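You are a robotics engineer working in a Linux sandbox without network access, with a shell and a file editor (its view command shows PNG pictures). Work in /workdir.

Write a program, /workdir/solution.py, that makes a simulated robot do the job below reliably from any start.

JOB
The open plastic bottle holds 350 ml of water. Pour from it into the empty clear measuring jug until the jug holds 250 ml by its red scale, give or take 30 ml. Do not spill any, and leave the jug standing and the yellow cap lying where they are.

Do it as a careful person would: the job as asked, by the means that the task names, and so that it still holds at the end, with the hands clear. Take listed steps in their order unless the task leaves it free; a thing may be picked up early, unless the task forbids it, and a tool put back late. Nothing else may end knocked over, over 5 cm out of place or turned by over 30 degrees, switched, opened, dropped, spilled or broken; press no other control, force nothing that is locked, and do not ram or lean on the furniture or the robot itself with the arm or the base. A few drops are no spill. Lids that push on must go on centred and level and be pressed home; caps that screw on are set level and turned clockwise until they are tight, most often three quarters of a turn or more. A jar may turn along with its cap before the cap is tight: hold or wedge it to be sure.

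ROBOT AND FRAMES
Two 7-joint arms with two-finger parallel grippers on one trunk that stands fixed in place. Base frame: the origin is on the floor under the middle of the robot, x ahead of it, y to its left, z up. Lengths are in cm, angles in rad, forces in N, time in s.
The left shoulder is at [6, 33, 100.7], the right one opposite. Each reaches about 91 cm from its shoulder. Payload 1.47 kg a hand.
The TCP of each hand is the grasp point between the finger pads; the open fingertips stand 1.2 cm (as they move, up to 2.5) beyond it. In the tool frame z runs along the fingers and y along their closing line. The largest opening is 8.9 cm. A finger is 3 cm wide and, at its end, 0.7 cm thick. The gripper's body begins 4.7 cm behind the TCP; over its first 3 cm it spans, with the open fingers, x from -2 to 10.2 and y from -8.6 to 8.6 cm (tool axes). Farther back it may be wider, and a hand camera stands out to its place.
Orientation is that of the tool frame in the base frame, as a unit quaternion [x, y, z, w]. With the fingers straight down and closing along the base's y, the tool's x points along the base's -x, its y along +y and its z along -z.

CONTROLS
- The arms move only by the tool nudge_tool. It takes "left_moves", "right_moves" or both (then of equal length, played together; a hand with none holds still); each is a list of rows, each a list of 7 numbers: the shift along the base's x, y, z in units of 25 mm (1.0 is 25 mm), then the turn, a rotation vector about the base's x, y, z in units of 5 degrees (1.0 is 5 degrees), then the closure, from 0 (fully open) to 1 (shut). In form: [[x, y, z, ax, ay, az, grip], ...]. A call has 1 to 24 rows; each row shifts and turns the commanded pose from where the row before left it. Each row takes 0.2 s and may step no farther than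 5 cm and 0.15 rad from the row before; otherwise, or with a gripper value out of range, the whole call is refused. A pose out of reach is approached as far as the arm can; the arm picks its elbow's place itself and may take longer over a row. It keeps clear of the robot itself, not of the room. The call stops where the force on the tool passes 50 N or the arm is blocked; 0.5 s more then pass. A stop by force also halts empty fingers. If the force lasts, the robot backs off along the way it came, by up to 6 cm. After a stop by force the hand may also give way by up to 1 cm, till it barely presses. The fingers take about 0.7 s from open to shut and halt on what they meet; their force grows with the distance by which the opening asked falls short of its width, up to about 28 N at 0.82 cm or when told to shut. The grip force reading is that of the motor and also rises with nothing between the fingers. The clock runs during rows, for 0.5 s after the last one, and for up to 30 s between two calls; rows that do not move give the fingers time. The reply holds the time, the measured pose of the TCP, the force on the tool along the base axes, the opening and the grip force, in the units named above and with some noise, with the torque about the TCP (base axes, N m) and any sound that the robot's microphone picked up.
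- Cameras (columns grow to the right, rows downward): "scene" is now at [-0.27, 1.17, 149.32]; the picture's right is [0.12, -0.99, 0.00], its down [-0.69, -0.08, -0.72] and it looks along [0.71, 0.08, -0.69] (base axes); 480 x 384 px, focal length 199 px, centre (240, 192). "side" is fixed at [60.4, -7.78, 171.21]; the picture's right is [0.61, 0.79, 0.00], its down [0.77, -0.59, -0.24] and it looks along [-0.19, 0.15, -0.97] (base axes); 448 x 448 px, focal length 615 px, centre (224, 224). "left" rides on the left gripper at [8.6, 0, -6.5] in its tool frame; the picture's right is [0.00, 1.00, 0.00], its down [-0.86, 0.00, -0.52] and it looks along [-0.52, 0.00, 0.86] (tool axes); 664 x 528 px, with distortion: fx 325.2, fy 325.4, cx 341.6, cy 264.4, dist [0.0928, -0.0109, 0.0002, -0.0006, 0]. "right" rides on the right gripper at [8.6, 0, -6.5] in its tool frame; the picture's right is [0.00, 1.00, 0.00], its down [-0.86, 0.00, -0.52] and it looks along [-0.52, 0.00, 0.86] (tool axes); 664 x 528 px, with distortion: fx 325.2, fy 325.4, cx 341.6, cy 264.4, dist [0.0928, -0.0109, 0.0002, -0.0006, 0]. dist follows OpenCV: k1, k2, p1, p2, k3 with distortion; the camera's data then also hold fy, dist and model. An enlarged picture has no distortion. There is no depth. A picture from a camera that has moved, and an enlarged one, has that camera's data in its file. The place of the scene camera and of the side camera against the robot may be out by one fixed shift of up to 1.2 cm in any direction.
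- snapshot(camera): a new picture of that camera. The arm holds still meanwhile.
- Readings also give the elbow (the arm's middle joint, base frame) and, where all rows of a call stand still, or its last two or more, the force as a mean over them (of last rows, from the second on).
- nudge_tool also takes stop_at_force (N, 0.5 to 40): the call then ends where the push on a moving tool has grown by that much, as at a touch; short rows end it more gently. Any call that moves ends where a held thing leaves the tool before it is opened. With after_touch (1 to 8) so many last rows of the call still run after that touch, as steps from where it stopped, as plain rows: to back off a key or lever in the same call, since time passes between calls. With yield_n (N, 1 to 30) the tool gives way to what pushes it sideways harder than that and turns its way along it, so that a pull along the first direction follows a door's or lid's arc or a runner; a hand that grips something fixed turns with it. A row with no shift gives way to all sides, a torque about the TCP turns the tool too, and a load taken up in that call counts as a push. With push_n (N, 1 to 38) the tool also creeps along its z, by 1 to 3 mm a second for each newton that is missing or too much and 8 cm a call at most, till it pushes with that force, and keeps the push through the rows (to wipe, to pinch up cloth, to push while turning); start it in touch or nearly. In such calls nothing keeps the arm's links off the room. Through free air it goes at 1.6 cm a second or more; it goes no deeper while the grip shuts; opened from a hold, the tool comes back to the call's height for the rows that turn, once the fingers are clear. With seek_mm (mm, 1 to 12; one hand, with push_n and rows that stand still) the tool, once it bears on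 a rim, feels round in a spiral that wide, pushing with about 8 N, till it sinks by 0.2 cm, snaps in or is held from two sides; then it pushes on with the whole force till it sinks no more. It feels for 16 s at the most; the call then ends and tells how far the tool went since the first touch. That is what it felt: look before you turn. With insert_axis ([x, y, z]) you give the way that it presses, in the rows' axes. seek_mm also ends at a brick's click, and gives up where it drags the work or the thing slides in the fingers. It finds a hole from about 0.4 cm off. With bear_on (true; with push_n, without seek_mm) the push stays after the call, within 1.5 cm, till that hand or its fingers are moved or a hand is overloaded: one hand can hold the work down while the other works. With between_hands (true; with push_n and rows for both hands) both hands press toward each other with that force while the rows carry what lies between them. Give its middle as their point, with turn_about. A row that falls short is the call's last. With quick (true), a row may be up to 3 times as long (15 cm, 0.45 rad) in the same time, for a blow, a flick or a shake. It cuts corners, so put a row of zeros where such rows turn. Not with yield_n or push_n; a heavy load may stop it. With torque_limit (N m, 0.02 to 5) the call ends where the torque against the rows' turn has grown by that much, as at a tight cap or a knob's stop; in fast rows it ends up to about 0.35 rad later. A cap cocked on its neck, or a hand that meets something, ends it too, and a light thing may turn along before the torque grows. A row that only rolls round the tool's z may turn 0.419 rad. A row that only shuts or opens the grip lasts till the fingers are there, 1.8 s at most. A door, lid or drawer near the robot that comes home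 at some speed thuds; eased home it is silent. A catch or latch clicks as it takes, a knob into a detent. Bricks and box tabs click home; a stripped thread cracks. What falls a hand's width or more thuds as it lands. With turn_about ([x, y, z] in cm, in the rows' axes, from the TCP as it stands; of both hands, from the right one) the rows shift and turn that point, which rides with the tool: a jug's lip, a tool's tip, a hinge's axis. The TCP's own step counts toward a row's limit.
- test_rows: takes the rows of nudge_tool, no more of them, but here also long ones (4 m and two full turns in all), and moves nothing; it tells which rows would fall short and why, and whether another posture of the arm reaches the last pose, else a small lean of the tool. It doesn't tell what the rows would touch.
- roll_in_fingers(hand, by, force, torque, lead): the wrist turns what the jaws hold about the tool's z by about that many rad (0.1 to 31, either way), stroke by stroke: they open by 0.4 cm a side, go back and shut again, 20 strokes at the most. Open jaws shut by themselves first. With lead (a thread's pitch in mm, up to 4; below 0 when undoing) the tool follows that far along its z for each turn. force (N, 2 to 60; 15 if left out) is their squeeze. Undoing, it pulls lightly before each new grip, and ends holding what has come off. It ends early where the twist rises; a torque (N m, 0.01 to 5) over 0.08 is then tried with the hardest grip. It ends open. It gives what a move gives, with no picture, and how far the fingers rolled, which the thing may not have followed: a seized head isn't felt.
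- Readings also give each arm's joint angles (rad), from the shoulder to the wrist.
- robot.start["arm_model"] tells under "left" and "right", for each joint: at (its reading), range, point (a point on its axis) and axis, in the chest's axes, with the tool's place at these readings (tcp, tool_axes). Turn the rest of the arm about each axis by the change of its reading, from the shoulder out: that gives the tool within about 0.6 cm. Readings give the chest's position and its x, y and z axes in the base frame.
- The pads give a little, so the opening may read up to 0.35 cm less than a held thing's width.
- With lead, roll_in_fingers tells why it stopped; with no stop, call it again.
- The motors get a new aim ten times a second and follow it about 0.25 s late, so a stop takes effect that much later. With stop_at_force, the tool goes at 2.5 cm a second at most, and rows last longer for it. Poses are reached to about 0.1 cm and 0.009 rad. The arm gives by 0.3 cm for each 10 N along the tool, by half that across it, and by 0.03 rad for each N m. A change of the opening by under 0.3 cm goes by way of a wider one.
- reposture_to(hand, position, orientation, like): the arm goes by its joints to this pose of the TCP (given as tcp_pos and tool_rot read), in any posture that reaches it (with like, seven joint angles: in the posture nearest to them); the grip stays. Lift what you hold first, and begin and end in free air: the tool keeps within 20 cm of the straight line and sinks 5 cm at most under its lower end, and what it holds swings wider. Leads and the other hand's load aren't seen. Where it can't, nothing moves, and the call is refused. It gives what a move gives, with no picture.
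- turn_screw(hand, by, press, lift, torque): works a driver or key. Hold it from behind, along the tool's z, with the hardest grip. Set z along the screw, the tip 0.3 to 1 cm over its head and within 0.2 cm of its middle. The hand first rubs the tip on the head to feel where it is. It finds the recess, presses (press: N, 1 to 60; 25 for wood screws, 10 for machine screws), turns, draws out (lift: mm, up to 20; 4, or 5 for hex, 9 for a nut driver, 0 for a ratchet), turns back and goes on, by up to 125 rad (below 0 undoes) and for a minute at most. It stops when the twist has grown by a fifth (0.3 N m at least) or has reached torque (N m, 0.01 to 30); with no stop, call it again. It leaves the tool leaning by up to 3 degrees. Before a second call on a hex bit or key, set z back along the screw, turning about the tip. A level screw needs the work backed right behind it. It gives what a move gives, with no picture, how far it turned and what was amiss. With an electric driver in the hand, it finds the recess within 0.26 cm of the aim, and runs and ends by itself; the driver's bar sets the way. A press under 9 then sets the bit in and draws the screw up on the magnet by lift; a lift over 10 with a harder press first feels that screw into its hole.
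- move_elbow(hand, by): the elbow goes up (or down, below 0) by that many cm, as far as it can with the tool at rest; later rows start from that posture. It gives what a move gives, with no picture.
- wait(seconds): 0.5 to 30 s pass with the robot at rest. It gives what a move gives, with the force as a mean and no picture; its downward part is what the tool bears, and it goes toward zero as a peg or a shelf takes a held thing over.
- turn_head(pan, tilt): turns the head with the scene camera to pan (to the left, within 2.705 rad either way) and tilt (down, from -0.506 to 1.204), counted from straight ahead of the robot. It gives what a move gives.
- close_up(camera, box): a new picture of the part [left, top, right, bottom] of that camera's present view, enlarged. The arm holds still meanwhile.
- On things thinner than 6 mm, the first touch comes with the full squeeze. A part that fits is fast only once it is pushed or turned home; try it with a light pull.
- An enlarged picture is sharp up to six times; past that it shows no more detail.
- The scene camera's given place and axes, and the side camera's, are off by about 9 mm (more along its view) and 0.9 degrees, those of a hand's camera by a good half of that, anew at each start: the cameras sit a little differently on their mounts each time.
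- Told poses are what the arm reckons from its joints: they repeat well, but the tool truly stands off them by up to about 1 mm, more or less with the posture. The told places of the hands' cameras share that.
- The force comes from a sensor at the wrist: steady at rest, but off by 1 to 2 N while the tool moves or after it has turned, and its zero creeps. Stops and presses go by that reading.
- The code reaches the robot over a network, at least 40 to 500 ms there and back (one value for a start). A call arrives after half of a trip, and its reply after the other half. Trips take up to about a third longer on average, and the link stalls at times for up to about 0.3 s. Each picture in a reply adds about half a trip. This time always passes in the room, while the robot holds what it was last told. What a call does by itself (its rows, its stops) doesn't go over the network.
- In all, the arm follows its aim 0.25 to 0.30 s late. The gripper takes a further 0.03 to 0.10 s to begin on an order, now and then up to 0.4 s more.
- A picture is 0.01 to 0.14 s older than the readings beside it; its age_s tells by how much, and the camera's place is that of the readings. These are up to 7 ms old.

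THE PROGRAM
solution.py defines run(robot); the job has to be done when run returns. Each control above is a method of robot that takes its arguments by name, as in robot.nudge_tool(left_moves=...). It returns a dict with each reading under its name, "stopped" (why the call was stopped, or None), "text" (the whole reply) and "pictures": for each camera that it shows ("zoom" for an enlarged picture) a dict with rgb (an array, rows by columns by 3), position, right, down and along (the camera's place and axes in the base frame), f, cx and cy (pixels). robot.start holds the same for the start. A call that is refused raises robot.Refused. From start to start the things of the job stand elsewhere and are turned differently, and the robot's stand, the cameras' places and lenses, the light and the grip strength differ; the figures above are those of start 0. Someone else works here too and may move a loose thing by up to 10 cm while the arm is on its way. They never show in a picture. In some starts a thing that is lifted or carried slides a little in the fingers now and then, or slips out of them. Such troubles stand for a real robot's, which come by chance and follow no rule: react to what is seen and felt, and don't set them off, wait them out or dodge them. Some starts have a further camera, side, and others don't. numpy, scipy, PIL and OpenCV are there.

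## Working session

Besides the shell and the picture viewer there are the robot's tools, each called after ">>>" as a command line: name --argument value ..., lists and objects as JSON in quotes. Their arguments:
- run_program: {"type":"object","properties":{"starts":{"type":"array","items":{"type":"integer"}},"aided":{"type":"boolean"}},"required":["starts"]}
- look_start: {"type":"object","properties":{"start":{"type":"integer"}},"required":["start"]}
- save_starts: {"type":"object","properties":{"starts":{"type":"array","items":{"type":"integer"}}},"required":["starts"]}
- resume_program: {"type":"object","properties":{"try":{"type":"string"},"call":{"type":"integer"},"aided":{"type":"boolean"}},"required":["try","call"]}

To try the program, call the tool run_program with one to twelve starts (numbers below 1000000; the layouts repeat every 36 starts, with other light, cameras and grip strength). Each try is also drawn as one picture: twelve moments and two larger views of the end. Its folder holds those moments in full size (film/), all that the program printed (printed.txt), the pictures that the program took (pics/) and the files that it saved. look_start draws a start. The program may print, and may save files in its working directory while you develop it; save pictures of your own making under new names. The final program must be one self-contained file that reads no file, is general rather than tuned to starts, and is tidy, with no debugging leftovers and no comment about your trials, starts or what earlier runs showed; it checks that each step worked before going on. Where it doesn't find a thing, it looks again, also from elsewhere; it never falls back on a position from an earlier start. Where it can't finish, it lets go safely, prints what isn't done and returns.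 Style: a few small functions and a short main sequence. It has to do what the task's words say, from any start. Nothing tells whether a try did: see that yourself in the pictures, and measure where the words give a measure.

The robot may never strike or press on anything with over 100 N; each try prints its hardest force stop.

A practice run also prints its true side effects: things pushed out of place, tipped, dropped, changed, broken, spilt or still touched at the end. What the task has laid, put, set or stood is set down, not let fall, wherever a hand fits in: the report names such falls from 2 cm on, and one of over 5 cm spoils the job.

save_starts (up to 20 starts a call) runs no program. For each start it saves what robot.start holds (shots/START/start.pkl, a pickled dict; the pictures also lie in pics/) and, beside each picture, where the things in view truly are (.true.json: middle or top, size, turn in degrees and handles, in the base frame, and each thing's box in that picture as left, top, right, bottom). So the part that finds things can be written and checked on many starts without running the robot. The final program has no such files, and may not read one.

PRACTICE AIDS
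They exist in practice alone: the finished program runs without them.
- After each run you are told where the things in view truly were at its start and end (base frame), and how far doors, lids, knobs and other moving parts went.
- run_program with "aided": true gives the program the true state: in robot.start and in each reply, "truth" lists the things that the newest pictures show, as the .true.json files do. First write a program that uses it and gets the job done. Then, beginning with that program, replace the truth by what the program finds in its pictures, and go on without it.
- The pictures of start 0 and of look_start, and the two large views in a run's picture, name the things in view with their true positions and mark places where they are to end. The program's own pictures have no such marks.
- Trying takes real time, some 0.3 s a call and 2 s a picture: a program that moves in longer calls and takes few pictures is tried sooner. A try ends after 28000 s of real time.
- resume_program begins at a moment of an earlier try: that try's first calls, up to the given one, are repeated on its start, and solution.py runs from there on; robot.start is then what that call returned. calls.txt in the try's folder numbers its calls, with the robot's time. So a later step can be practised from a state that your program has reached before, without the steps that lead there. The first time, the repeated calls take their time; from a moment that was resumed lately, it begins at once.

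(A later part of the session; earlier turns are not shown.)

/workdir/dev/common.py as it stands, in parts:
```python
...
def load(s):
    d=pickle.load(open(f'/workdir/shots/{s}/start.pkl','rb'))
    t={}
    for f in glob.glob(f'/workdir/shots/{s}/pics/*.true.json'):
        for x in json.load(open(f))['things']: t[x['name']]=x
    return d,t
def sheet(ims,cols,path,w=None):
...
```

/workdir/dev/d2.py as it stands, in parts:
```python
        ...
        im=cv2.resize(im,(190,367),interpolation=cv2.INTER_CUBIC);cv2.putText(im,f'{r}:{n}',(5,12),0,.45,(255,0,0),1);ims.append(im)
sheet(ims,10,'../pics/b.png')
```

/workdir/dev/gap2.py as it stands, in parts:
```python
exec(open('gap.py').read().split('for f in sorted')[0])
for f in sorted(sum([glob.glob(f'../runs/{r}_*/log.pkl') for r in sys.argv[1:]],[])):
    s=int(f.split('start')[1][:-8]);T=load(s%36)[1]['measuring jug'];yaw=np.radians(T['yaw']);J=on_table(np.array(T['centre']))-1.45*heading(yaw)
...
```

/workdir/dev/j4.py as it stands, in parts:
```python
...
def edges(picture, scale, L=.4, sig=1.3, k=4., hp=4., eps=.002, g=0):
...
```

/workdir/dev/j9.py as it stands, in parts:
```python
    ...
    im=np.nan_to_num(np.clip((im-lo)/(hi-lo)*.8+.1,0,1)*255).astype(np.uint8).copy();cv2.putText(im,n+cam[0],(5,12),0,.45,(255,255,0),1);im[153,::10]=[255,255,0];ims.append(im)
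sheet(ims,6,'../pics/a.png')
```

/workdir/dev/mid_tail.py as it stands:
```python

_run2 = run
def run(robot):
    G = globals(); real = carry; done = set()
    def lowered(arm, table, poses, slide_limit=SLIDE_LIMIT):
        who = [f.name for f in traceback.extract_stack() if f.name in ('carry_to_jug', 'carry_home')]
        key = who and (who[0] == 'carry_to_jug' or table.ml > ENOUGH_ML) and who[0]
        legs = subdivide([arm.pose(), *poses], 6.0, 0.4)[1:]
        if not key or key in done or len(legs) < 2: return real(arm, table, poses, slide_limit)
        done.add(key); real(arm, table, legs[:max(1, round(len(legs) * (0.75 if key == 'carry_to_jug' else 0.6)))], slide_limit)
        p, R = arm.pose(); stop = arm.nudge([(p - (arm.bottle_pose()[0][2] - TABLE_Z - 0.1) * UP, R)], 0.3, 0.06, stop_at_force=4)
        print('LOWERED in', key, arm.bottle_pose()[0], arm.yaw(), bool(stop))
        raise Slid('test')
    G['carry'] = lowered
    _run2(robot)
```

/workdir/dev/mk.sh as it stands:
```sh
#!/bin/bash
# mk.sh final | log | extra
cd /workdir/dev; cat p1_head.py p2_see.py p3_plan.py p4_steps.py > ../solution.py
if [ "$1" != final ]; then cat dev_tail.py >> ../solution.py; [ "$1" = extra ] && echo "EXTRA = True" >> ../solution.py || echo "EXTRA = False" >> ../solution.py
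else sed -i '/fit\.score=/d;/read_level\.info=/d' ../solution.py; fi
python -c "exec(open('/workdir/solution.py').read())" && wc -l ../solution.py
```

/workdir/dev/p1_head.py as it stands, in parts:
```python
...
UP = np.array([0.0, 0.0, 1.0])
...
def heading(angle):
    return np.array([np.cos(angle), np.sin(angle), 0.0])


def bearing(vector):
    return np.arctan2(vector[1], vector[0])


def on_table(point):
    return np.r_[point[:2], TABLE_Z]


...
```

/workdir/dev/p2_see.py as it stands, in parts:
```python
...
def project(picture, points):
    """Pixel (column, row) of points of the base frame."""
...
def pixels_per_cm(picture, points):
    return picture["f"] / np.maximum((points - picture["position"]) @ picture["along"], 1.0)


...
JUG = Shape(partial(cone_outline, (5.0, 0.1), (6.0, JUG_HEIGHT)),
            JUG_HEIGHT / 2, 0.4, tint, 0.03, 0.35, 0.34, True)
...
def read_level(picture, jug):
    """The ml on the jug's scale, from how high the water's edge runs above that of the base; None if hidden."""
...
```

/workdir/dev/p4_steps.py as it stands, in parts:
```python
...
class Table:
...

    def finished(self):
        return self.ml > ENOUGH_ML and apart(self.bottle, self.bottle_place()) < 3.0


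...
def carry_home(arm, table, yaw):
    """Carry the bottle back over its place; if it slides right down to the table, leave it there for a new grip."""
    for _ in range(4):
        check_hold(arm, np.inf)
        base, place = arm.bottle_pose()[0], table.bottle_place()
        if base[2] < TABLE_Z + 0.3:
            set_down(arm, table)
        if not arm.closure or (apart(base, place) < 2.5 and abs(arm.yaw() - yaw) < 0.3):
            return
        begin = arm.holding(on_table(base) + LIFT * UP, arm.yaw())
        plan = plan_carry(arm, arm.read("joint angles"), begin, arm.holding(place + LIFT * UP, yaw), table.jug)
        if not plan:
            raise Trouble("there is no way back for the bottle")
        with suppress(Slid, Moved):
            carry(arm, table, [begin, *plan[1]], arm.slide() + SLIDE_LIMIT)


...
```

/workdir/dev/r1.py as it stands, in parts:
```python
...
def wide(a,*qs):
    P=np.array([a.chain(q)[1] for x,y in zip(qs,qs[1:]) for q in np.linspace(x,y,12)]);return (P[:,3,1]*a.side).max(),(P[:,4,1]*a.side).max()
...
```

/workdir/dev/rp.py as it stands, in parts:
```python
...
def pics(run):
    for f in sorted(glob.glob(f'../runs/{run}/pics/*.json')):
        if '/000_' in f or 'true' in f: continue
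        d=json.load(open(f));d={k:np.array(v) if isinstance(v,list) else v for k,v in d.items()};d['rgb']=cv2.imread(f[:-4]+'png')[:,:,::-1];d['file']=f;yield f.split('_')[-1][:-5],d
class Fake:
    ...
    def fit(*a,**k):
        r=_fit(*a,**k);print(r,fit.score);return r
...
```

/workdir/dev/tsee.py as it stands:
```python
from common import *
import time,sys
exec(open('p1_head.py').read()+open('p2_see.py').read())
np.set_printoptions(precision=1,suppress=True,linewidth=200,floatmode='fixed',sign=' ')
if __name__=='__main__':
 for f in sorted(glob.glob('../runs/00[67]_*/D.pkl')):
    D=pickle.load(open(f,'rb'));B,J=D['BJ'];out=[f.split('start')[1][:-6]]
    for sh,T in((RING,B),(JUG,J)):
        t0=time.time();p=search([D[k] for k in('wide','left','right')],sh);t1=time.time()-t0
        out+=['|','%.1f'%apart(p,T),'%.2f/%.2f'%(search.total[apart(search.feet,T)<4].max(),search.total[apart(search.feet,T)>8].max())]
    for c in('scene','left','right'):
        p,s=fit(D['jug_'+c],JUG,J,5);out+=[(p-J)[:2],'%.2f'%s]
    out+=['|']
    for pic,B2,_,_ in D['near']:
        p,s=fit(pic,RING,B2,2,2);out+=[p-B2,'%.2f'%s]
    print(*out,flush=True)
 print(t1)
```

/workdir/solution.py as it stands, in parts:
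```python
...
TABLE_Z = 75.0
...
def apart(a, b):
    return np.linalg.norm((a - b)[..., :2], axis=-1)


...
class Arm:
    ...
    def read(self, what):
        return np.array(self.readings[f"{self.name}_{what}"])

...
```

View /workdir/pics/a.png

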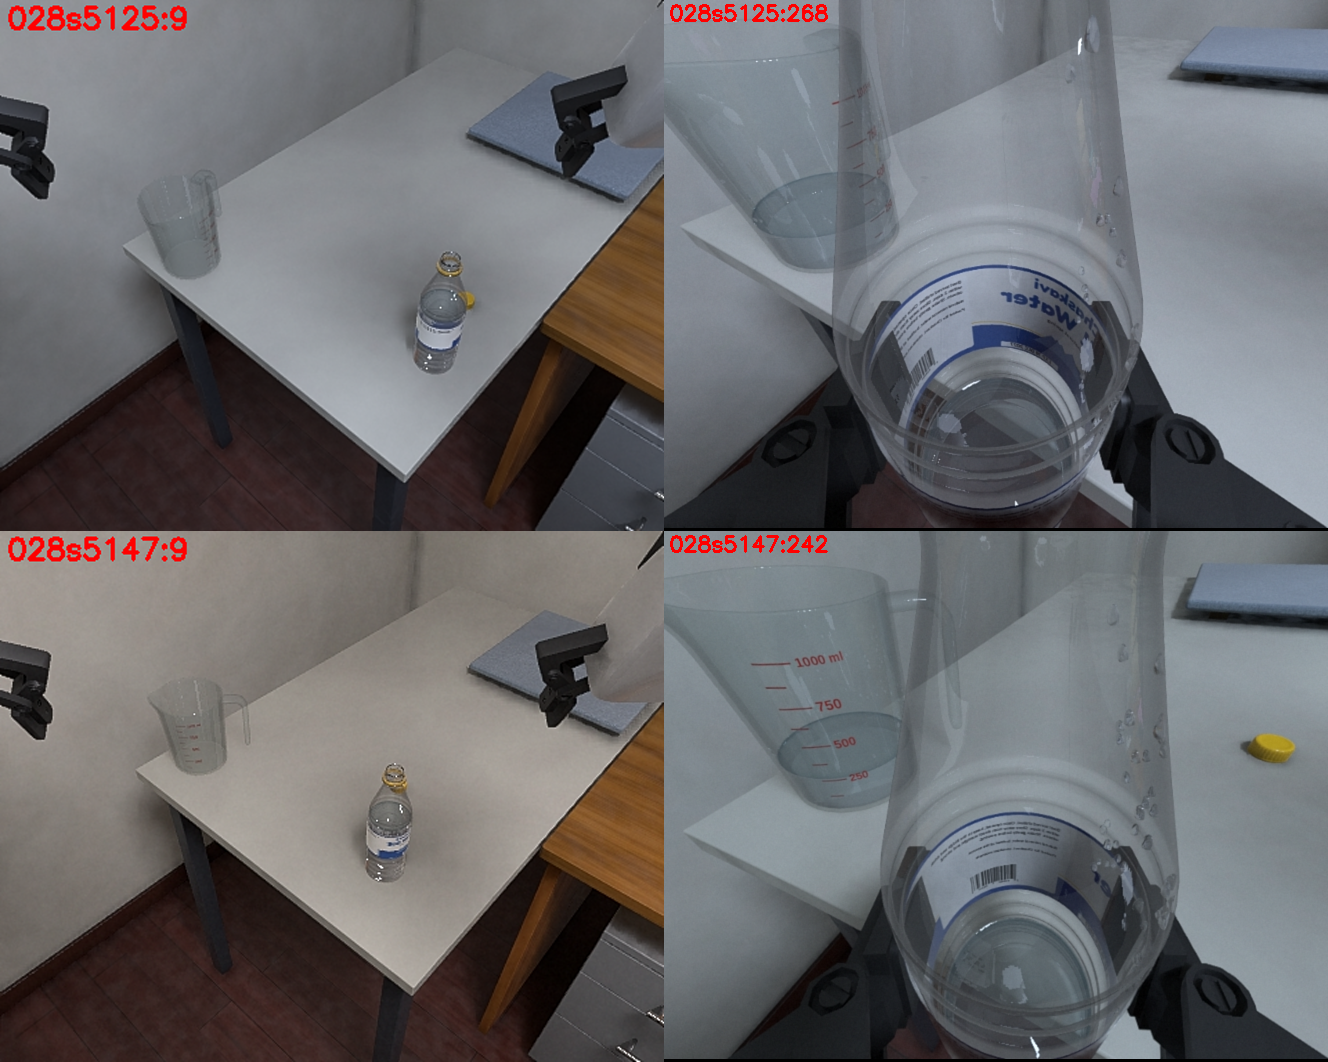

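```bash
cd /workdir/dev; python - <<'E'
s=open('p4_steps.py').read()
def rep(a,b):
    global s
    assert s.count(a)==1,a
    s=s.replace(a,b)
rep('''    def finished(self):''','''    def supports(self, base):
        """Whether base is down on the table and, being between the two things' places, clear of its edges."""
        return base[2] < TABLE_Z + 0.3 and apart(np.linspace(self.home, self.jug), base).min() < 4.0

    def finished(self):''')
rep("        if base[2] < TABLE_Z + 0.3:\n","        if table.supports(base):\n")
open('p4_steps.py','w').write(s)
E
./mk.sh log; cat mid_tail.py >> ../solution.py
```

```text
931 ../solution.py
```

>>> run_program --starts '[5125,5147,5113,5142]' --aided true

```text
start 5125: the program ran to its end; ended at 338 s after 281 calls; force stops 0; side effects: none; picture: runs/029_start5125/film.png
truly, at the start (base frame, cm): water bottle middle [50.3, -16.8, 85.6], turned 5.0 degrees; measuring jug middle [75.6, 22.1, 82.2], turned -26.0 degrees
truly, at the end (base frame, cm): water bottle middle [50.3, -16.7, 85.6], turned 6.0 degrees; measuring jug middle [75.6, 22.1, 82.2], turned -26.0 degrees
 15   8.7 plan_job left cost 1.29 yaw -0.58 [ 51.36 -16.95] [74.89 23.  ]
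   INHAND 26 [ 0.1 -0.   0.1] 0
LOWERED in carry_to_jug [52.65 32.24 75.15] 0.20342700850173395 False
Trouble: test.
LOWERED in carry_home [52.69 12.91 75.09] -0.24056077911525128 False
Done: the jug was last seen to hold 245 ml of the 250 ml asked for.
levels 148 182 203 222 234 257 245 q4 2.01 FINAL 245 238 243

start 5147: the program ran to its end; ended at 249 s after 269 calls; force stops 0; side effects: none; picture: runs/029_start5147/film.png
truly, at the start (base frame, cm): water bottle middle [56.6, -12.0, 85.6], turned -51.0 degrees; measuring jug middle [85.2, 19.2, 82.2], turned -87.0 degrees
truly, at the end (base frame, cm): water bottle middle [56.7, -12.1, 85.6], turned -51.0 degrees; measuring jug middle [85.2, 19.2, 82.2], turned -87.0 degrees
 15   7.4 plan_job left cost 1.10 yaw -0.72 [ 56.72 -11.66] [85.46 21.47]
   INHAND 27 [-0. -0.  0.] 0
LOWERED in carry_to_jug [64.35 31.25 74.98] 0.16177414006012258 False
Trouble: test.
LOWERED in carry_home [63.22 13.97 75.11] -0.34588906760294613 False
Done: the jug was last seen to hold 250 ml of the 250 ml asked for.
levels 182 206 217 231 238 243 250 q4 1.40 FINAL 252 252 255

start 5113: the program ran to its end; ended at 274 s after 243 calls; force stops 0; side effects: none; picture: runs/029_start5113/film.png
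truly, at the start (base frame, cm): water bottle middle [43.7, 3.4, 85.6], turned -24.0 degrees; measuring jug middle [75.2, 25.6, 82.2], turned -28.0 degrees
truly, at the end (base frame, cm): water bottle middle [43.6, 3.4, 85.6], turned -29.0 degrees; measuring jug middle [75.2, 25.6, 82.2], turned -28.0 degrees
 15  10.1 plan_job right cost 1.40 yaw 0.28 [42.88  3.16] [72.76 25.9 ]
   INHAND 26 [ 0.1 -0.  -0.1] 0
   INHAND 27 [ 0.1  0.  -2.2] 0
LOWERED in carry_to_jug [66.73  5.33 77.18] 0.23101492842993293 True
Trouble: test.
   INHAND 76 [ 0.1 -0.   0. ] 0
   INHAND 77 [ 0.7  0.  -2.8] 0
Trouble: the bottle has slid 3.2 cm in the fingers.
   INHAND 93 [ 0.1 -0.  -0. ] 0
   INHAND 94 [ 1.3 -0.  -4.4] 0
Trouble: the bottle has slid 4.6 cm in the fingers.
   INHAND 110 [-0.   0.  -0.1] 0
LOWERED in carry_home [61.07  4.8  75.13] 0.2482310619270751 False
Done: the jug was last seen to hold 243 ml of the 250 ml asked for.
levels 111 141 187 178 217 245 243 q4 0.77 FINAL 245 243 243

start 5142: the program ran to its end; ended at 298 s after 271 calls; force stops 0; side effects: none; picture: runs/029_start5142/film.png
truly, at the start (base frame, cm): water bottle middle [35.5, -14.8, 85.6], turned -143.0 degrees; measuring jug middle [88.6, 3.1, 82.2], turned -85.0 degrees; lid middle [55.9, -20.6, 75.6], turned -135.0 degrees
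truly, at the end (base frame, cm): water bottle middle [35.8, -14.7, 85.6], turned -144.0 degrees; measuring jug middle [88.6, 3.1, 82.2], turned -85.0 degrees
 15   8.5 plan_job left cost 0.55 yaw -1.27 [ 35.34 -14.91] [87.87  3.98]
   INHAND 26 [ 0.5 -0.  -0.1] 0
LOWERED in carry_to_jug [71.66 13.41 75.14] -0.22515675054051576 False
Trouble: test.
LOWERED in carry_home [58.3   2.79 75.08] -0.6154879944056013 False
Done: the jug was last seen to hold 252 ml of the 250 ml asked for.
levels 206 220 227 229 241 243 252 q4 1.11 FINAL 250 255 250
```

```bash
cd /workdir/dev; mkdir -p bak7; cp p?_*.py bak7/; ./mk.sh final; cd ..; awk 'length>124' solution.py | wc -l; grep -nE "open\(|pickle|truth|\.info|\.score|EXTRA" solution.py; python -m pyflakes solution.py 2>&1 | head; sed -n '/^class Table/,$p' solution.py; md5sum solution.py
```

```text
861 ../solution.py
0
python3.13: No module named pyflakes
class Table:
    """Where the bottle and the jug stand, the ml that the jug holds and at most can hold by now, and the cameras."""

    def __init__(self):
        self.bottle = self.jug = self.home = None
        self.ml, self.most_ml, self.cameras, self.rough = 0.0, 0.0, [], True

    def survey(self, robot, arms):
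        """Find both things with the head's and the hands' cameras, from other viewpoints if need be."""
        for pan, swing in ((-0.05, 0.0), (0.2, 1.0), (-0.3, -1.0)):
            for arm in arms:
                arm.take_posture(arm.REST + swing * np.array([0.1, 0.3, 0, -0.3, 0, 0.15, 0]))
            robot.turn_head(pan=pan, tilt=0.8)
            self.cameras = head, left, right = [Camera(robot, name) for name in ("scene", "left", "right")]
            pictures = [head.zoom(68 * heading(pan) + 80 * UP, 45), left.view, right.view]
            bottle, jug = (self.locate(shape, search(pictures, shape)) for shape in (RING, JUG))
            if bottle is not None and jug is not None:
                self.bottle, self.jug, self.rough = bottle, jug, True
                return
        raise Trouble("the standing bottle and jug were not both found")

    def locate(self, shape, guess):
        """The place that two or more cameras confirm, the nearer ones counting for more; else None."""
        sightings = [(camera, camera.find(shape, guess, 5)) for camera in self.cameras]
        sightings = [(camera, foot) for camera, foot in sightings if foot is not None]
        if len(sightings) < 2:
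            return None
        weights = [pixels_per_cm(camera.view, foot) for camera, foot in sightings]
        place = np.average([foot for _, foot in sightings], axis=0, weights=weights)
        for camera, foot in sightings:
            camera.register(foot + shape.height * UP, place + shape.height * UP)
        return place

    def refine(self, bottle):
        """Take over a near look at the bottle; the first one also tells how far the survey is out for the jug."""
        if self.rough:
            middle, error = self.jug + JUG.height * UP, bottle - self.bottle
            for camera in self.cameras:
                camera.register(middle, middle + error)
            self.jug = self.jug + error
        self.bottle, self.rough = bottle, False

    def check_jug(self):
        """Look for the jug again: it has moved if a camera sees it elsewhere and none in its old place."""
        before = self.jug
        for camera in self.cameras:
            foot = camera.find(JUG, before, 12)
            if foot is not None:
                self.jug = foot
                if apart(foot, before) < 2.0:
                    return
        if self.jug is not before:
            raise Moved("the jug is not where it was")

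    def bottle_place(self):
        """Where the bottle belongs: where it was first taken, or as near to there as the jug now lets it."""
        away = self.home - self.jug
        return self.jug + unit(away) * max(np.linalg.norm(away), JUG_REACH + BOTTLE_RADIUS + 1)

    def supports(self, base):
        """Whether base is down on the table and, being between the two things' places, clear of its edges."""
        return base[2] < TABLE_Z + 0.3 and apart(np.linspace(self.home, self.jug), base).min() < 4.0

    def finished(self):
        return self.ml > ENOUGH_ML and apart(self.bottle, self.bottle_place()) < 3.0


def get_ready(arm):
    """Set the hand's camera right, and turn the elbow in so that it won't swing out as the arm draws back."""
    hand_picture(arm, arm.robot.start["pictures"][arm.name])
    with suppress(Trouble, arm.robot.Refused):
        arm.take_posture(np.where([1, 0, 1, 0, 1, 0, 1], arm.REST, arm.read("joint angles")))


def reach_out(robot, arms, table):
    """Choose the arm and bring its hand above the bottle; returns the arm and its yaw there."""
    table.survey(robot, arms)
    _, arm, yaw, posture = plan_job(arms, table.bottle, table.jug)
    table.cameras = [camera for camera in table.cameras if camera.name != arm.name]
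    arm.take_posture(posture)
    return arm, yaw


def take_bottle(arm, table):
    """Close in on the bottle, looking before each move, then grip and lift it."""
    yaw = arm.yaw()
    for stage, span, within, leeway in ((1, 6, "table", 3.0), (2, 1.4, "space", 1.5), (3, 1.4, "view", 0.9)):
        if stage < 3:
            table.check_jug()
        from_afar = Camera(arm.robot, arm.name).zoom(table.bottle + RING_HEIGHT * UP, 9) if stage == 1 else None
        foot = fit(hand_picture(arm, from_afar), RING, table.bottle, span, within)
        if foot is None or apart(foot, table.bottle) > leeway:
            raise Trouble("the bottle is not where it was")
        table.refine(on_table(foot))
        arm.move(approach_poses(within_reach(arm, table.bottle, 0.8), yaw)[stage])
    arm.grip(1.0)
    if not arm.holds_bottle():
        raise Trouble("the fingers missed the bottle")
    table.bottle = on_table(arm.bottle_pose()[0])
    if table.home is None:
        table.home = table.bottle
    arm.move(arm.holding(table.bottle + LIFT * UP, yaw), stride=1.0)
    check_hold(arm)


def check_hold(arm, slide_limit=SLIDE_LIMIT):
    if not arm.holds_bottle():
        raise Trouble("the bottle has slipped out of the fingers")
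    see_hold(arm)
    if arm.slide() > slide_limit:
        raise Slid(f"the bottle has slid {arm.slide():.1f} cm in the fingers")


def carry(arm, table, poses, slide_limit=SLIDE_LIMIT):
    """Go through the poses in short legs, so as not to run into a shifted jug or drag a sliding bottle."""
    for pose in subdivide([arm.pose(), *poses], 6.0, 0.4)[1:]:
        table.check_jug()
        arm.move(pose, swing=0.08)
        check_hold(arm, slide_limit)


def carry_to_jug(arm, table):
    """Bring the bottle beside the jug; returns the yaw to pour with."""
    for _ in range(4):
        plan = plan_pour(arm, arm.read("joint angles"), arm.pose(), table.jug)
        if not plan:
            raise Trouble("the jug is out of this hand's reach")
        with suppress(Moved):
            carry(arm, table, plan[2])
            return plan[1]
    raise Trouble("the jug does not stay in its place")


def watch(arm, table, least):
    """Place the jug by the held bottle's ring, seen in the same picture, and read the ml in it."""
    (base, axes), before = arm.bottle_pose(), table.jug
    ring = base + RING_HEIGHT * axes[:, 2]
    for camera in table.cameras:
        picture = camera.zoom(before + 14 * UP, 16.5)
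        offset = fit(in_frame(camera.aimed(picture), base, axes), RING, np.zeros(3), 4, "view")
        if offset is not None:
            camera.register(ring + axes @ offset, ring)
        foot = fit(camera.aimed(picture), JUG, before, 11)
        ml = None if foot is None else read_level(camera.aimed(picture), foot)
        if ml and ml > table.most_ml:
            ml = 0.0   # a mark on the dry wall, not water
        if ml is not None and ml >= least:
            table.jug, table.ml = foot, ml
            if apart(foot, before) < 2.0:
                return
    if table.jug is before:
        raise Trouble("the jug and its water are not seen under the bottle's mouth")


def fill(arm, table, jug, yaw):
    """From DRY_TILT, tip the bottle in ever smaller steps till the water is at the mark or the jug shifts."""
    tilt, brink = DRY_TILT, BRINK_TILT + table.ml / ML_PER_RAD
    try:
        while table.ml < TARGET_ML - 9 and tilt < MAX_TILT and apart(jug, table.jug) < 2.5:
            tilt = max(tilt + np.clip((TARGET_ML - table.ml) / ML_PER_RAD / 3, 0.005, 0.035), min(tilt + 0.15, brink))
            table.most_ml = max(table.most_ml, ML_PER_RAD * (tilt - BRINK_TILT))
            arm.move(pour_pose(arm, jug, yaw, tilt), swing=0.03)
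            arm.call("wait", seconds=1.3)
            check_hold(arm)
            watch(arm, table, least=table.ml - 30 if table.ml > 100 else 50 * (tilt > WET_TILT))
    finally:
        arm.move(pour_pose(arm, jug, yaw, DRY_TILT))


def pour(arm, table, yaw):
    """Roll the bottle over the jug, fill till the calm water is at the mark, and right the bottle."""
    jug = table.jug
    try:
        carry(arm, table, tilt_poses(arm, jug, yaw, 0.0, DRY_TILT)[1:])
        for _ in range(4):
            arm.call("wait", seconds=1.0)
            watch(arm, table, least=50 * (table.ml > 100))
            if table.ml > ENOUGH_ML:
                return
            if apart(jug, table.jug) > 4.0:
                raise Moved("the jug is not under the bottle's mouth")
            centred = tilt_poses(arm, table.jug, yaw, DRY_TILT, MAX_TILT)
            if apart(jug, table.jug) > 1.5 and arm.rehearse(centred, arm.read("joint angles")):
                jug = table.jug
                carry(arm, table, centred[:1])
            fill(arm, table, jug, yaw)
        raise Trouble("the water does not reach the mark")
    finally:
        arm.move(*tilt_poses(arm, jug, yaw, arm.tilt(), 0.0)[1:])


def release(arm, table):
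    table.bottle = on_table(arm.bottle_pose()[0])
    arm.grip(0.0)


def set_down(arm, table):
    """Right the bottle about its base, lower it, and release it only if the table takes it."""
    base, yaw = arm.bottle_pose()[0], arm.yaw()
    arm.nudge([arm.holding(base, yaw)], 1.0, 0.06)
    if arm.nudge([arm.holding(on_table(base) - 2.0 * UP, yaw)], 0.3, 0.06, stop_at_force=4):
        release(arm, table)


def carry_home(arm, table, yaw):
    """Carry the bottle back over its place; if it slides right down to the table, leave it there for a new grip."""
    for _ in range(4):
        check_hold(arm, np.inf)
        base, place = arm.bottle_pose()[0], table.bottle_place()
        if table.supports(base):
            set_down(arm, table)
        if not arm.closure or (apart(base, place) < 2.5 and abs(arm.yaw() - yaw) < 0.3):
            return
        begin = arm.holding(on_table(base) + LIFT * UP, arm.yaw())
        plan = plan_carry(arm, arm.read("joint angles"), begin, arm.holding(place + LIFT * UP, yaw), table.jug)
        if not plan:
            raise Trouble("there is no way back for the bottle")
        with suppress(Slid, Moved):
            carry(arm, table, [begin, *plan[1]], arm.slide() + SLIDE_LIMIT)


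def let_go(arm, table):
    """Set down what is held, open the hand and take it back up."""
    if arm.holds_bottle():
        set_down(arm, table)
    elif arm.closure:
        release(arm, table)
    if arm.closure:
        raise Trouble("the bottle did not meet the table")
    way_out = [pose for pose in approach_poses(table.bottle, arm.yaw())[::-1] if pose[0][2] > arm.pose()[0][2] + 1]
    if way_out:
        arm.move(*way_out)


def attempt(table, arm, yaw):
    """One go with one grip. Whatever comes of it, the bottle is stood on the table again."""
    try:
        take_bottle(arm, table)
        if table.ml <= ENOUGH_ML:
            pour(arm, table, carry_to_jug(arm, table))
    finally:
        with suppress(Trouble):
            carry_home(arm, table, yaw)
        let_go(arm, table)


def report(robot, arms, table):
    """Look at the table once more with the hands drawn back, and tell what is done and what isn't."""
    done = "Done" if abs(table.ml - TARGET_ML) <= TOLERANCE_ML else "Not done"
    print(f"{done}: the jug was last seen to hold {table.ml:.0f} ml of the {TARGET_ML} ml asked for.")
    try:
        if any(arm.holds_bottle() for arm in arms):
            raise Trouble("the bottle is still in the hand")
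        table.survey(robot, arms)
        if table.home is not None and apart(table.bottle, table.home) > 5:
            raise Trouble("the bottle stands away from its place")
    except (Trouble, robot.Refused) as trouble:
        print(f"Not done: {trouble}.")


def run(robot):
    arms, table, grip = [Arm(robot, "right"), Arm(robot, "left")], Table(), None
    for arm in arms:
        get_ready(arm)
    for _ in range(ATTEMPTS):
        try:
            grip = grip or reach_out(robot, arms, table)
            attempt(table, *grip)
        except (Trouble, robot.Refused) as trouble:
            print(f"Trouble: {trouble}.")
            grip = grip if isinstance(trouble, Slid) else None
        if table.finished() or any(arm.holds_bottle() for arm in arms):
            break
    report(robot, arms, table)
776e7addeb747bcbcc407852ffbd6f8c  solution.py
```

>>> run_program --starts '[10800,10801,10802,10803,10804,10805,10806,10807,10808,10809,10810,10811]'

```text
start 10800: the program ran to its end; ended at 214 s after 153 calls; force stops 0; side effects: none; picture: runs/030_start10800/film.png
truly, at the start (base frame, cm): water bottle middle [55.4, -10.0, 85.6], turned -2.0 degrees; measuring jug middle [62.2, 7.6, 82.2], turned 38.0 degrees
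truly, at the end (base frame, cm): water bottle middle [55.5, -10.1, 85.6], turned -4.0 degrees; measuring jug middle [62.2, 7.6, 82.2], turned 38.0 degrees
Done: the jug was last seen to hold 255 ml of the 250 ml asked for.

start 10801: the program ran to its end; ended at 227 s after 183 calls; force stops 0; side effects: none; picture: runs/030_start10801/film.png
truly, at the start (base frame, cm): water bottle middle [43.7, 3.4, 85.6], turned -24.0 degrees; measuring jug middle [75.2, 25.5, 82.2], turned -28.0 degrees
truly, at the end (base frame, cm): water bottle middle [43.9, 3.6, 85.6], turned -24.0 degrees; measuring jug middle [75.2, 25.5, 82.2], turned -28.0 degrees
Done: the jug was last seen to hold 250 ml of the 250 ml asked for.

start 10802: the program ran to its end; ended at 238 s after 214 calls; force stops 0; side effects: none; picture: runs/030_start10802/film.png
truly, at the start (base frame, cm): water bottle middle [39.0, -5.7, 85.6], turned -59.0 degrees; measuring jug middle [78.4, 13.9, 82.2], turned -118.0 degrees
truly, at the end (base frame, cm): water bottle middle [39.3, -5.6, 85.6], turned -67.0 degrees; measuring jug middle [78.4, 13.9, 82.2], turned -118.0 degrees
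Trouble: the bottle has slid 5.0 cm in the fingers.
Done: the jug was last seen to hold 245 ml of the 250 ml asked for.

start 10803: the program ran to its end; ended at 187 s after 145 calls; force stops 0; side effects: none; picture: runs/030_start10803/film.png
truly, at the start (base frame, cm): water bottle middle [90.0, -8.7, 85.6], turned 100.0 degrees; measuring jug middle [70.5, 15.3, 82.2], turned 153.0 degrees
truly, at the end (base frame, cm): water bottle middle [90.0, -8.6, 85.6], turned 91.0 degrees; measuring jug middle [70.5, 15.3, 82.2], turned 153.0 degrees
Done: the jug was last seen to hold 243 ml of the 250 ml asked for.

start 10804: the program ran to its end; ended at 168 s after 160 calls; force stops 0; side effects: none; picture: runs/030_start10804/film.png
truly, at the start (base frame, cm): water bottle middle [54.6, -6.4, 85.6], turned 68.0 degrees; measuring jug middle [72.9, 9.8, 82.2], turned -18.0 degrees
truly, at the end (base frame, cm): water bottle middle [54.4, -6.6, 85.6], turned 58.0 degrees; measuring jug middle [72.9, 9.8, 82.2], turned -18.0 degrees
Trouble: the bottle has slid 3.8 cm in the fingers.
Done: the jug was last seen to hold 245 ml of the 250 ml asked for.

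start 10805: the program ran to its end; ended at 202 s after 202 calls; force stops 0; side effects: none; picture: runs/030_start10805/film.png
truly, at the start (base frame, cm): water bottle middle [46.5, -16.3, 85.6], turned 25.0 degrees; measuring jug middle [77.9, 8.3, 82.2], turned 158.0 degrees
truly, at the end (base frame, cm): water bottle middle [46.9, -16.6, 85.6], turned 25.0 degrees; measuring jug middle [77.9, 8.3, 82.2], turned 158.0 degrees
Done: the jug was last seen to hold 252 ml of the 250 ml asked for.

start 10806: the program ran to its end; ended at 142 s after 137 calls; force stops 0; side effects: none; picture: runs/030_start10806/film.png
truly, at the start (base frame, cm): water bottle middle [73.7, -19.5, 85.6], turned -113.0 degrees; measuring jug middle [87.0, -8.2, 82.2], turned -41.0 degrees
truly, at the end (base frame, cm): water bottle middle [73.9, -19.4, 85.6], turned -113.0 degrees; measuring jug middle [87.0, -8.2, 82.2], turned -41.0 degrees
Done: the jug was last seen to hold 241 ml of the 250 ml asked for.

start 10807: the program ran to its end; ended at 156 s after 163 calls; force stops 0; side effects: none; picture: runs/030_start10807/film.png
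truly, at the start (base frame, cm): water bottle middle [38.2, -11.0, 85.6], turned 22.0 degrees; measuring jug middle [62.3, 9.5, 82.2], turned 170.0 degrees; lid middle [49.3, -13.9, 75.6], turned -135.0 degrees
truly, at the end (base frame, cm): water bottle middle [38.3, -11.1, 85.6], turned 21.0 degrees; measuring jug middle [62.3, 9.5, 82.2], turned 170.0 degrees
Done: the jug was last seen to hold 248 ml of the 250 ml asked for.

start 10808: the program ran to its end; ended at 238 s after 185 calls; force stops 0; side effects: none; picture: runs/030_start10808/film.png
truly, at the start (base frame, cm): water bottle middle [55.9, 0.9, 85.6], turned 77.0 degrees; measuring jug middle [73.4, 21.2, 82.2], turned 129.0 degrees
truly, at the end (base frame, cm): water bottle middle [56.2, 1.0, 85.6], turned 79.0 degrees; measuring jug middle [73.4, 21.2, 82.2], turned 129.0 degrees
Trouble: the bottle has slid 4.1 cm in the fingers.
Trouble: the bottle has slid 3.1 cm in the fingers.
Done: the jug was last seen to hold 252 ml of the 250 ml asked for.

start 10809: the program ran to its end; ended at 212 s after 180 calls; force stops 0; side effects: none; picture: runs/030_start10809/film.png
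truly, at the start (base frame, cm): water bottle middle [63.6, -20.8, 85.6], turned -152.0 degrees; measuring jug middle [71.2, 27.5, 82.2], turned 42.0 degrees; lid middle [52.3, -16.9, 75.6], turned -135.0 degrees
truly, at the end (base frame, cm): water bottle middle [63.4, -20.8, 85.6], turned -153.0 degrees; measuring jug middle [71.2, 27.5, 82.2], turned 42.0 degrees
Trouble: the bottle has slid 2.8 cm in the fingers.
Done: the jug was last seen to hold 248 ml of the 250 ml asked for.

start 10810: the program ran to its end; ended at 183 s after 194 calls; force stops 0; side effects: none; picture: runs/030_start10810/film.png
truly, at the start (base frame, cm): water bottle middle [64.5, 6.8, 85.6], turned 102.0 degrees; measuring jug middle [80.0, -18.7, 82.2], turned 37.0 degrees
truly, at the end (base frame, cm): water bottle middle [64.5, 6.8, 85.6], turned 105.0 degrees; measuring jug middle [80.0, -18.7, 82.2], turned 37.0 degrees
Done: the jug was last seen to hold 248 ml of the 250 ml asked for.

start 10811: the program ran to its end; ended at 162 s after 153 calls; force stops 0; side effects: none; picture: runs/030_start10811/film.png
truly, at the start (base frame, cm): water bottle middle [89.0, -8.7, 85.6], turned 165.0 degrees; measuring jug middle [84.4, 11.9, 82.2], turned -82.0 degrees
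truly, at the end (base frame, cm): water bottle middle [89.1, -8.6, 85.6], turned 158.0 degrees; measuring jug middle [84.4, 11.9, 82.2], turned -82.0 degrees
Done: the jug was last seen to hold 255 ml of the 250 ml asked for.
```

```bash
cd /workdir/dev; ls ../runs/030_start10800/pics | tail -8; ls ../runs/030_start10800/pics | wc -l; cat $(ls ../runs/030_start10800/pics/*.json | tail -1); ls ../runs/030_start10800/film; cat rp.py
```

```text
178_zoom.json
178_zoom.png
179_zoom.json
179_zoom.png
180_zoom.json
180_zoom.png
181_zoom.json
181_zoom.png
182
{"position": [23.71, -23.99, 124.96], "right": [0.0137, 0.9999, -0.0058], "down": [0.5473, -0.0026, 0.8369], "along": [0.8368, -0.0146, -0.5473], "f": 1047.6, "cx": -277.0, "cy": 549.1, "age_s": 0.032}00_0s.png
01_16s.png
02_37s.png
03_48s.png
04_68s.png
05_84s.png
06_101s.png
07_120s.png
08_144s.png
09_161s.png
10_189s.png
11_214s.png
from tsee import *
exec(open('p3_plan.py').read()+open('p4_steps.py').read())
np.set_printoptions(precision=2)
def pics(run):
    for f in sorted(glob.glob(f'../runs/{run}/pics/*.json')):
        if '/000_' in f or 'true' in f: continue
        d=json.load(open(f));d={k:np.array(v) if isinstance(v,list) else v for k,v in d.items()};d['rgb']=cv2.imread(f[:-4]+'png')[:,:,::-1];d['file']=f;yield f.split('_')[-1][:-5],d
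class Fake:
    def __init__(s,run,layout): s.p=pics(run);s.start=load(layout)[0]
    def snapshot(s,**k): return {'pictures':dict([next(s.p)])}
    close_up=snapshot
    def turn_head(s,**k): pass
def mkarms(layout):
    r=Fake('x',layout);return [Arm(r,'right'),Arm(r,'left')]
if __name__=='__main__':
    _fit=fit
    def fit(*a,**k):
        r=_fit(*a,**k);print(r,fit.score);return r
    r=Fake('017_start363',3);t=Table();t.survey(r,[]);print(t.bottle,t.jug)
    A=mkarms(3)
    for x in np.arange(88,94,.5):
        b=np.array([x,-8.7,75]);g=plan_grips(A[0],b,t.jug)
        try: p=plan_job(A,b,t.jug);p=(p[0],p[1].name,p[2])
        except Trouble as e: p=e
        print(x,apart(b,A[0].shoulder),[(round(c,2),round(y,2),q[0]) for c,y,q in g[:1]],p)
    for s in range(36):
        T=load(s)[1];A=mkarms(s);print(s,[[round(float(apart(np.array(T[n]['centre']),a.shoulder))) for a in A] if n in T else None for n in('water bottle','measuring jug')])
```

View /workdir/runs/030_start10808/film.png

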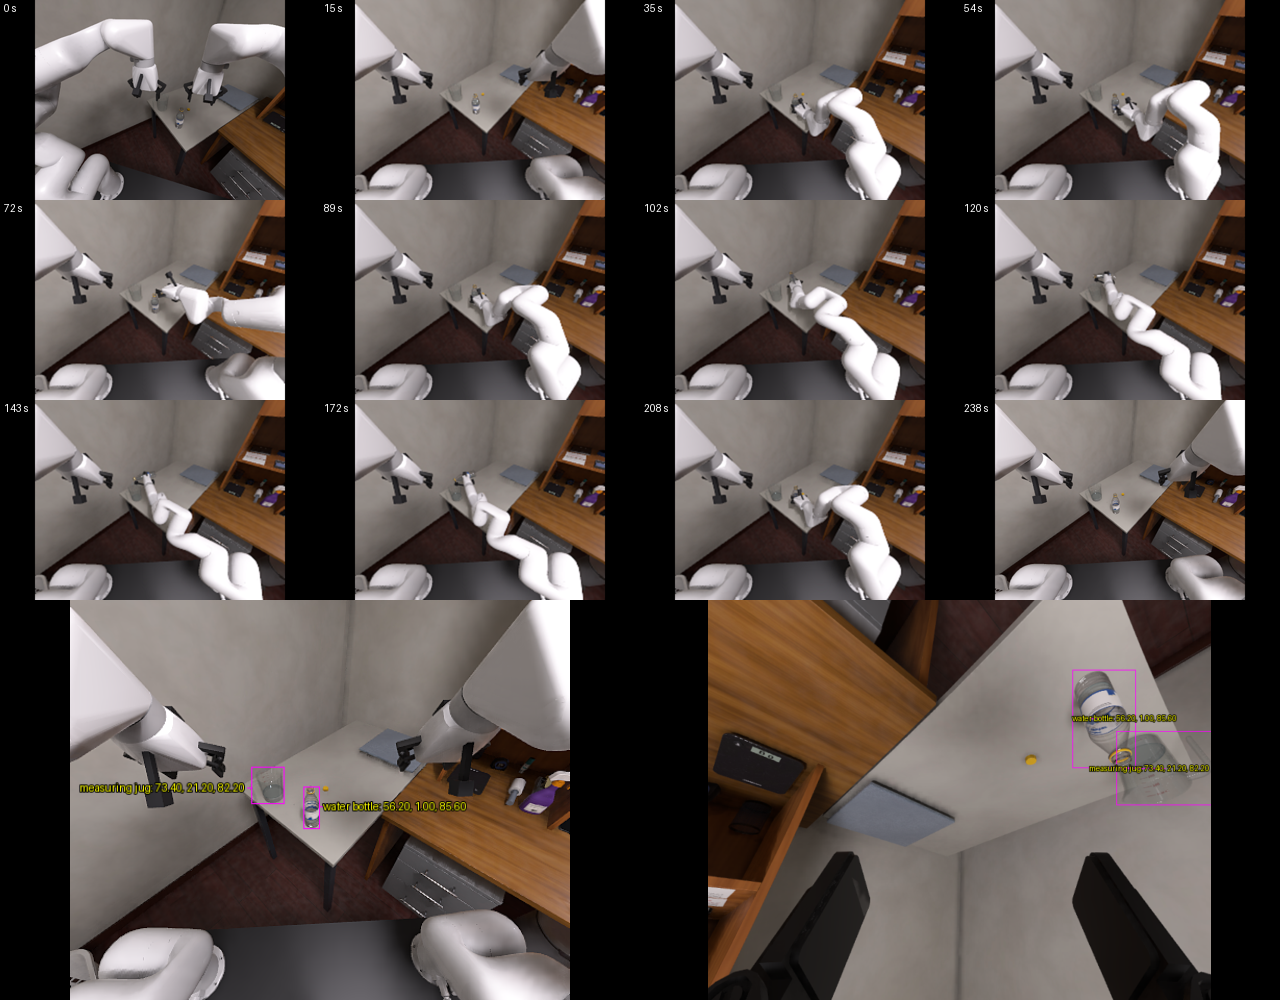

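```bash
cd /workdir/dev; cat > fin.py <<'E'
from rp import *
ims=[];wide=[]
for d in sorted(sum([glob.glob(f'../runs/{r}_*') for r in sys.argv[1:]],[])):
    s=int(d.split('start')[1]);T=load(s%36)[1]['measuring jug'];yaw=np.radians(T['yaw']);J=on_table(np.array(T['centre']))-1.45*heading(yaw)
    P=[p for _,p in pics(d.split('/')[-1])][-3:];out=[]
    for p in P:
        fit(p,JUG,J,5);f=fit.foot;ml=read_level(p,f);out.append((abs(np.cos(bearing(p['position']-J)-yaw+np.pi/2)+.2)-9*(not ml),ml,f,p))
    print(d[8:],[round(o[1] or -1) for o in out],flush=True)
    _,ml,f,p=max(out,key=lambda o:o[0]);k=pixels_per_cm(p,f);c=project(p,f+3.5*UP)
    def norm(im):
        im=im.astype(float);lo,hi=np.percentile(im,[1,99]);return (np.clip((im-lo)/(hi-lo)*.8+.15,0,1)*255).astype(np.uint8)
    im=cv2.resize(norm(cv2.getRectSubPix(np.ascontiguousarray(p['rgb']),(int(14*k),int(12*k)),tuple(map(float,c)))),(450,386),interpolation=cv2.INTER_CUBIC)
    cv2.putText(im,str(s),(5,20),0,.7,(0,0,255),2);ims.append(im)
    im=P[0]['rgb'];im=cv2.resize(norm(im[int(.4*len(im)):]),(450,270),interpolation=cv2.INTER_AREA);cv2.putText(im,str(s),(5,20),0,.7,(0,0,255),2);wide.append(im)
sheet(ims,4,'../pics/a.png');sheet(wide,4,'../pics/b.png')
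E
python fin.py 030
```

```text
030_start10800 [262, 252, 269]
030_start10801 [248, 250, 250]
030_start10802 [245, 238, 234]
030_start10803 [248, 248, 250]
030_start10804 [245, 245, 255]
030_start10805 [255, 255, 257]
030_start10806 [248, 245, 238]
030_start10807 [250, 248, 255]
030_start10808 [252, 257, 257]
030_start10809 [248, 248, 241]
030_start10810 [252, 252, 252]
030_start10811 [257, 243, 250]
```

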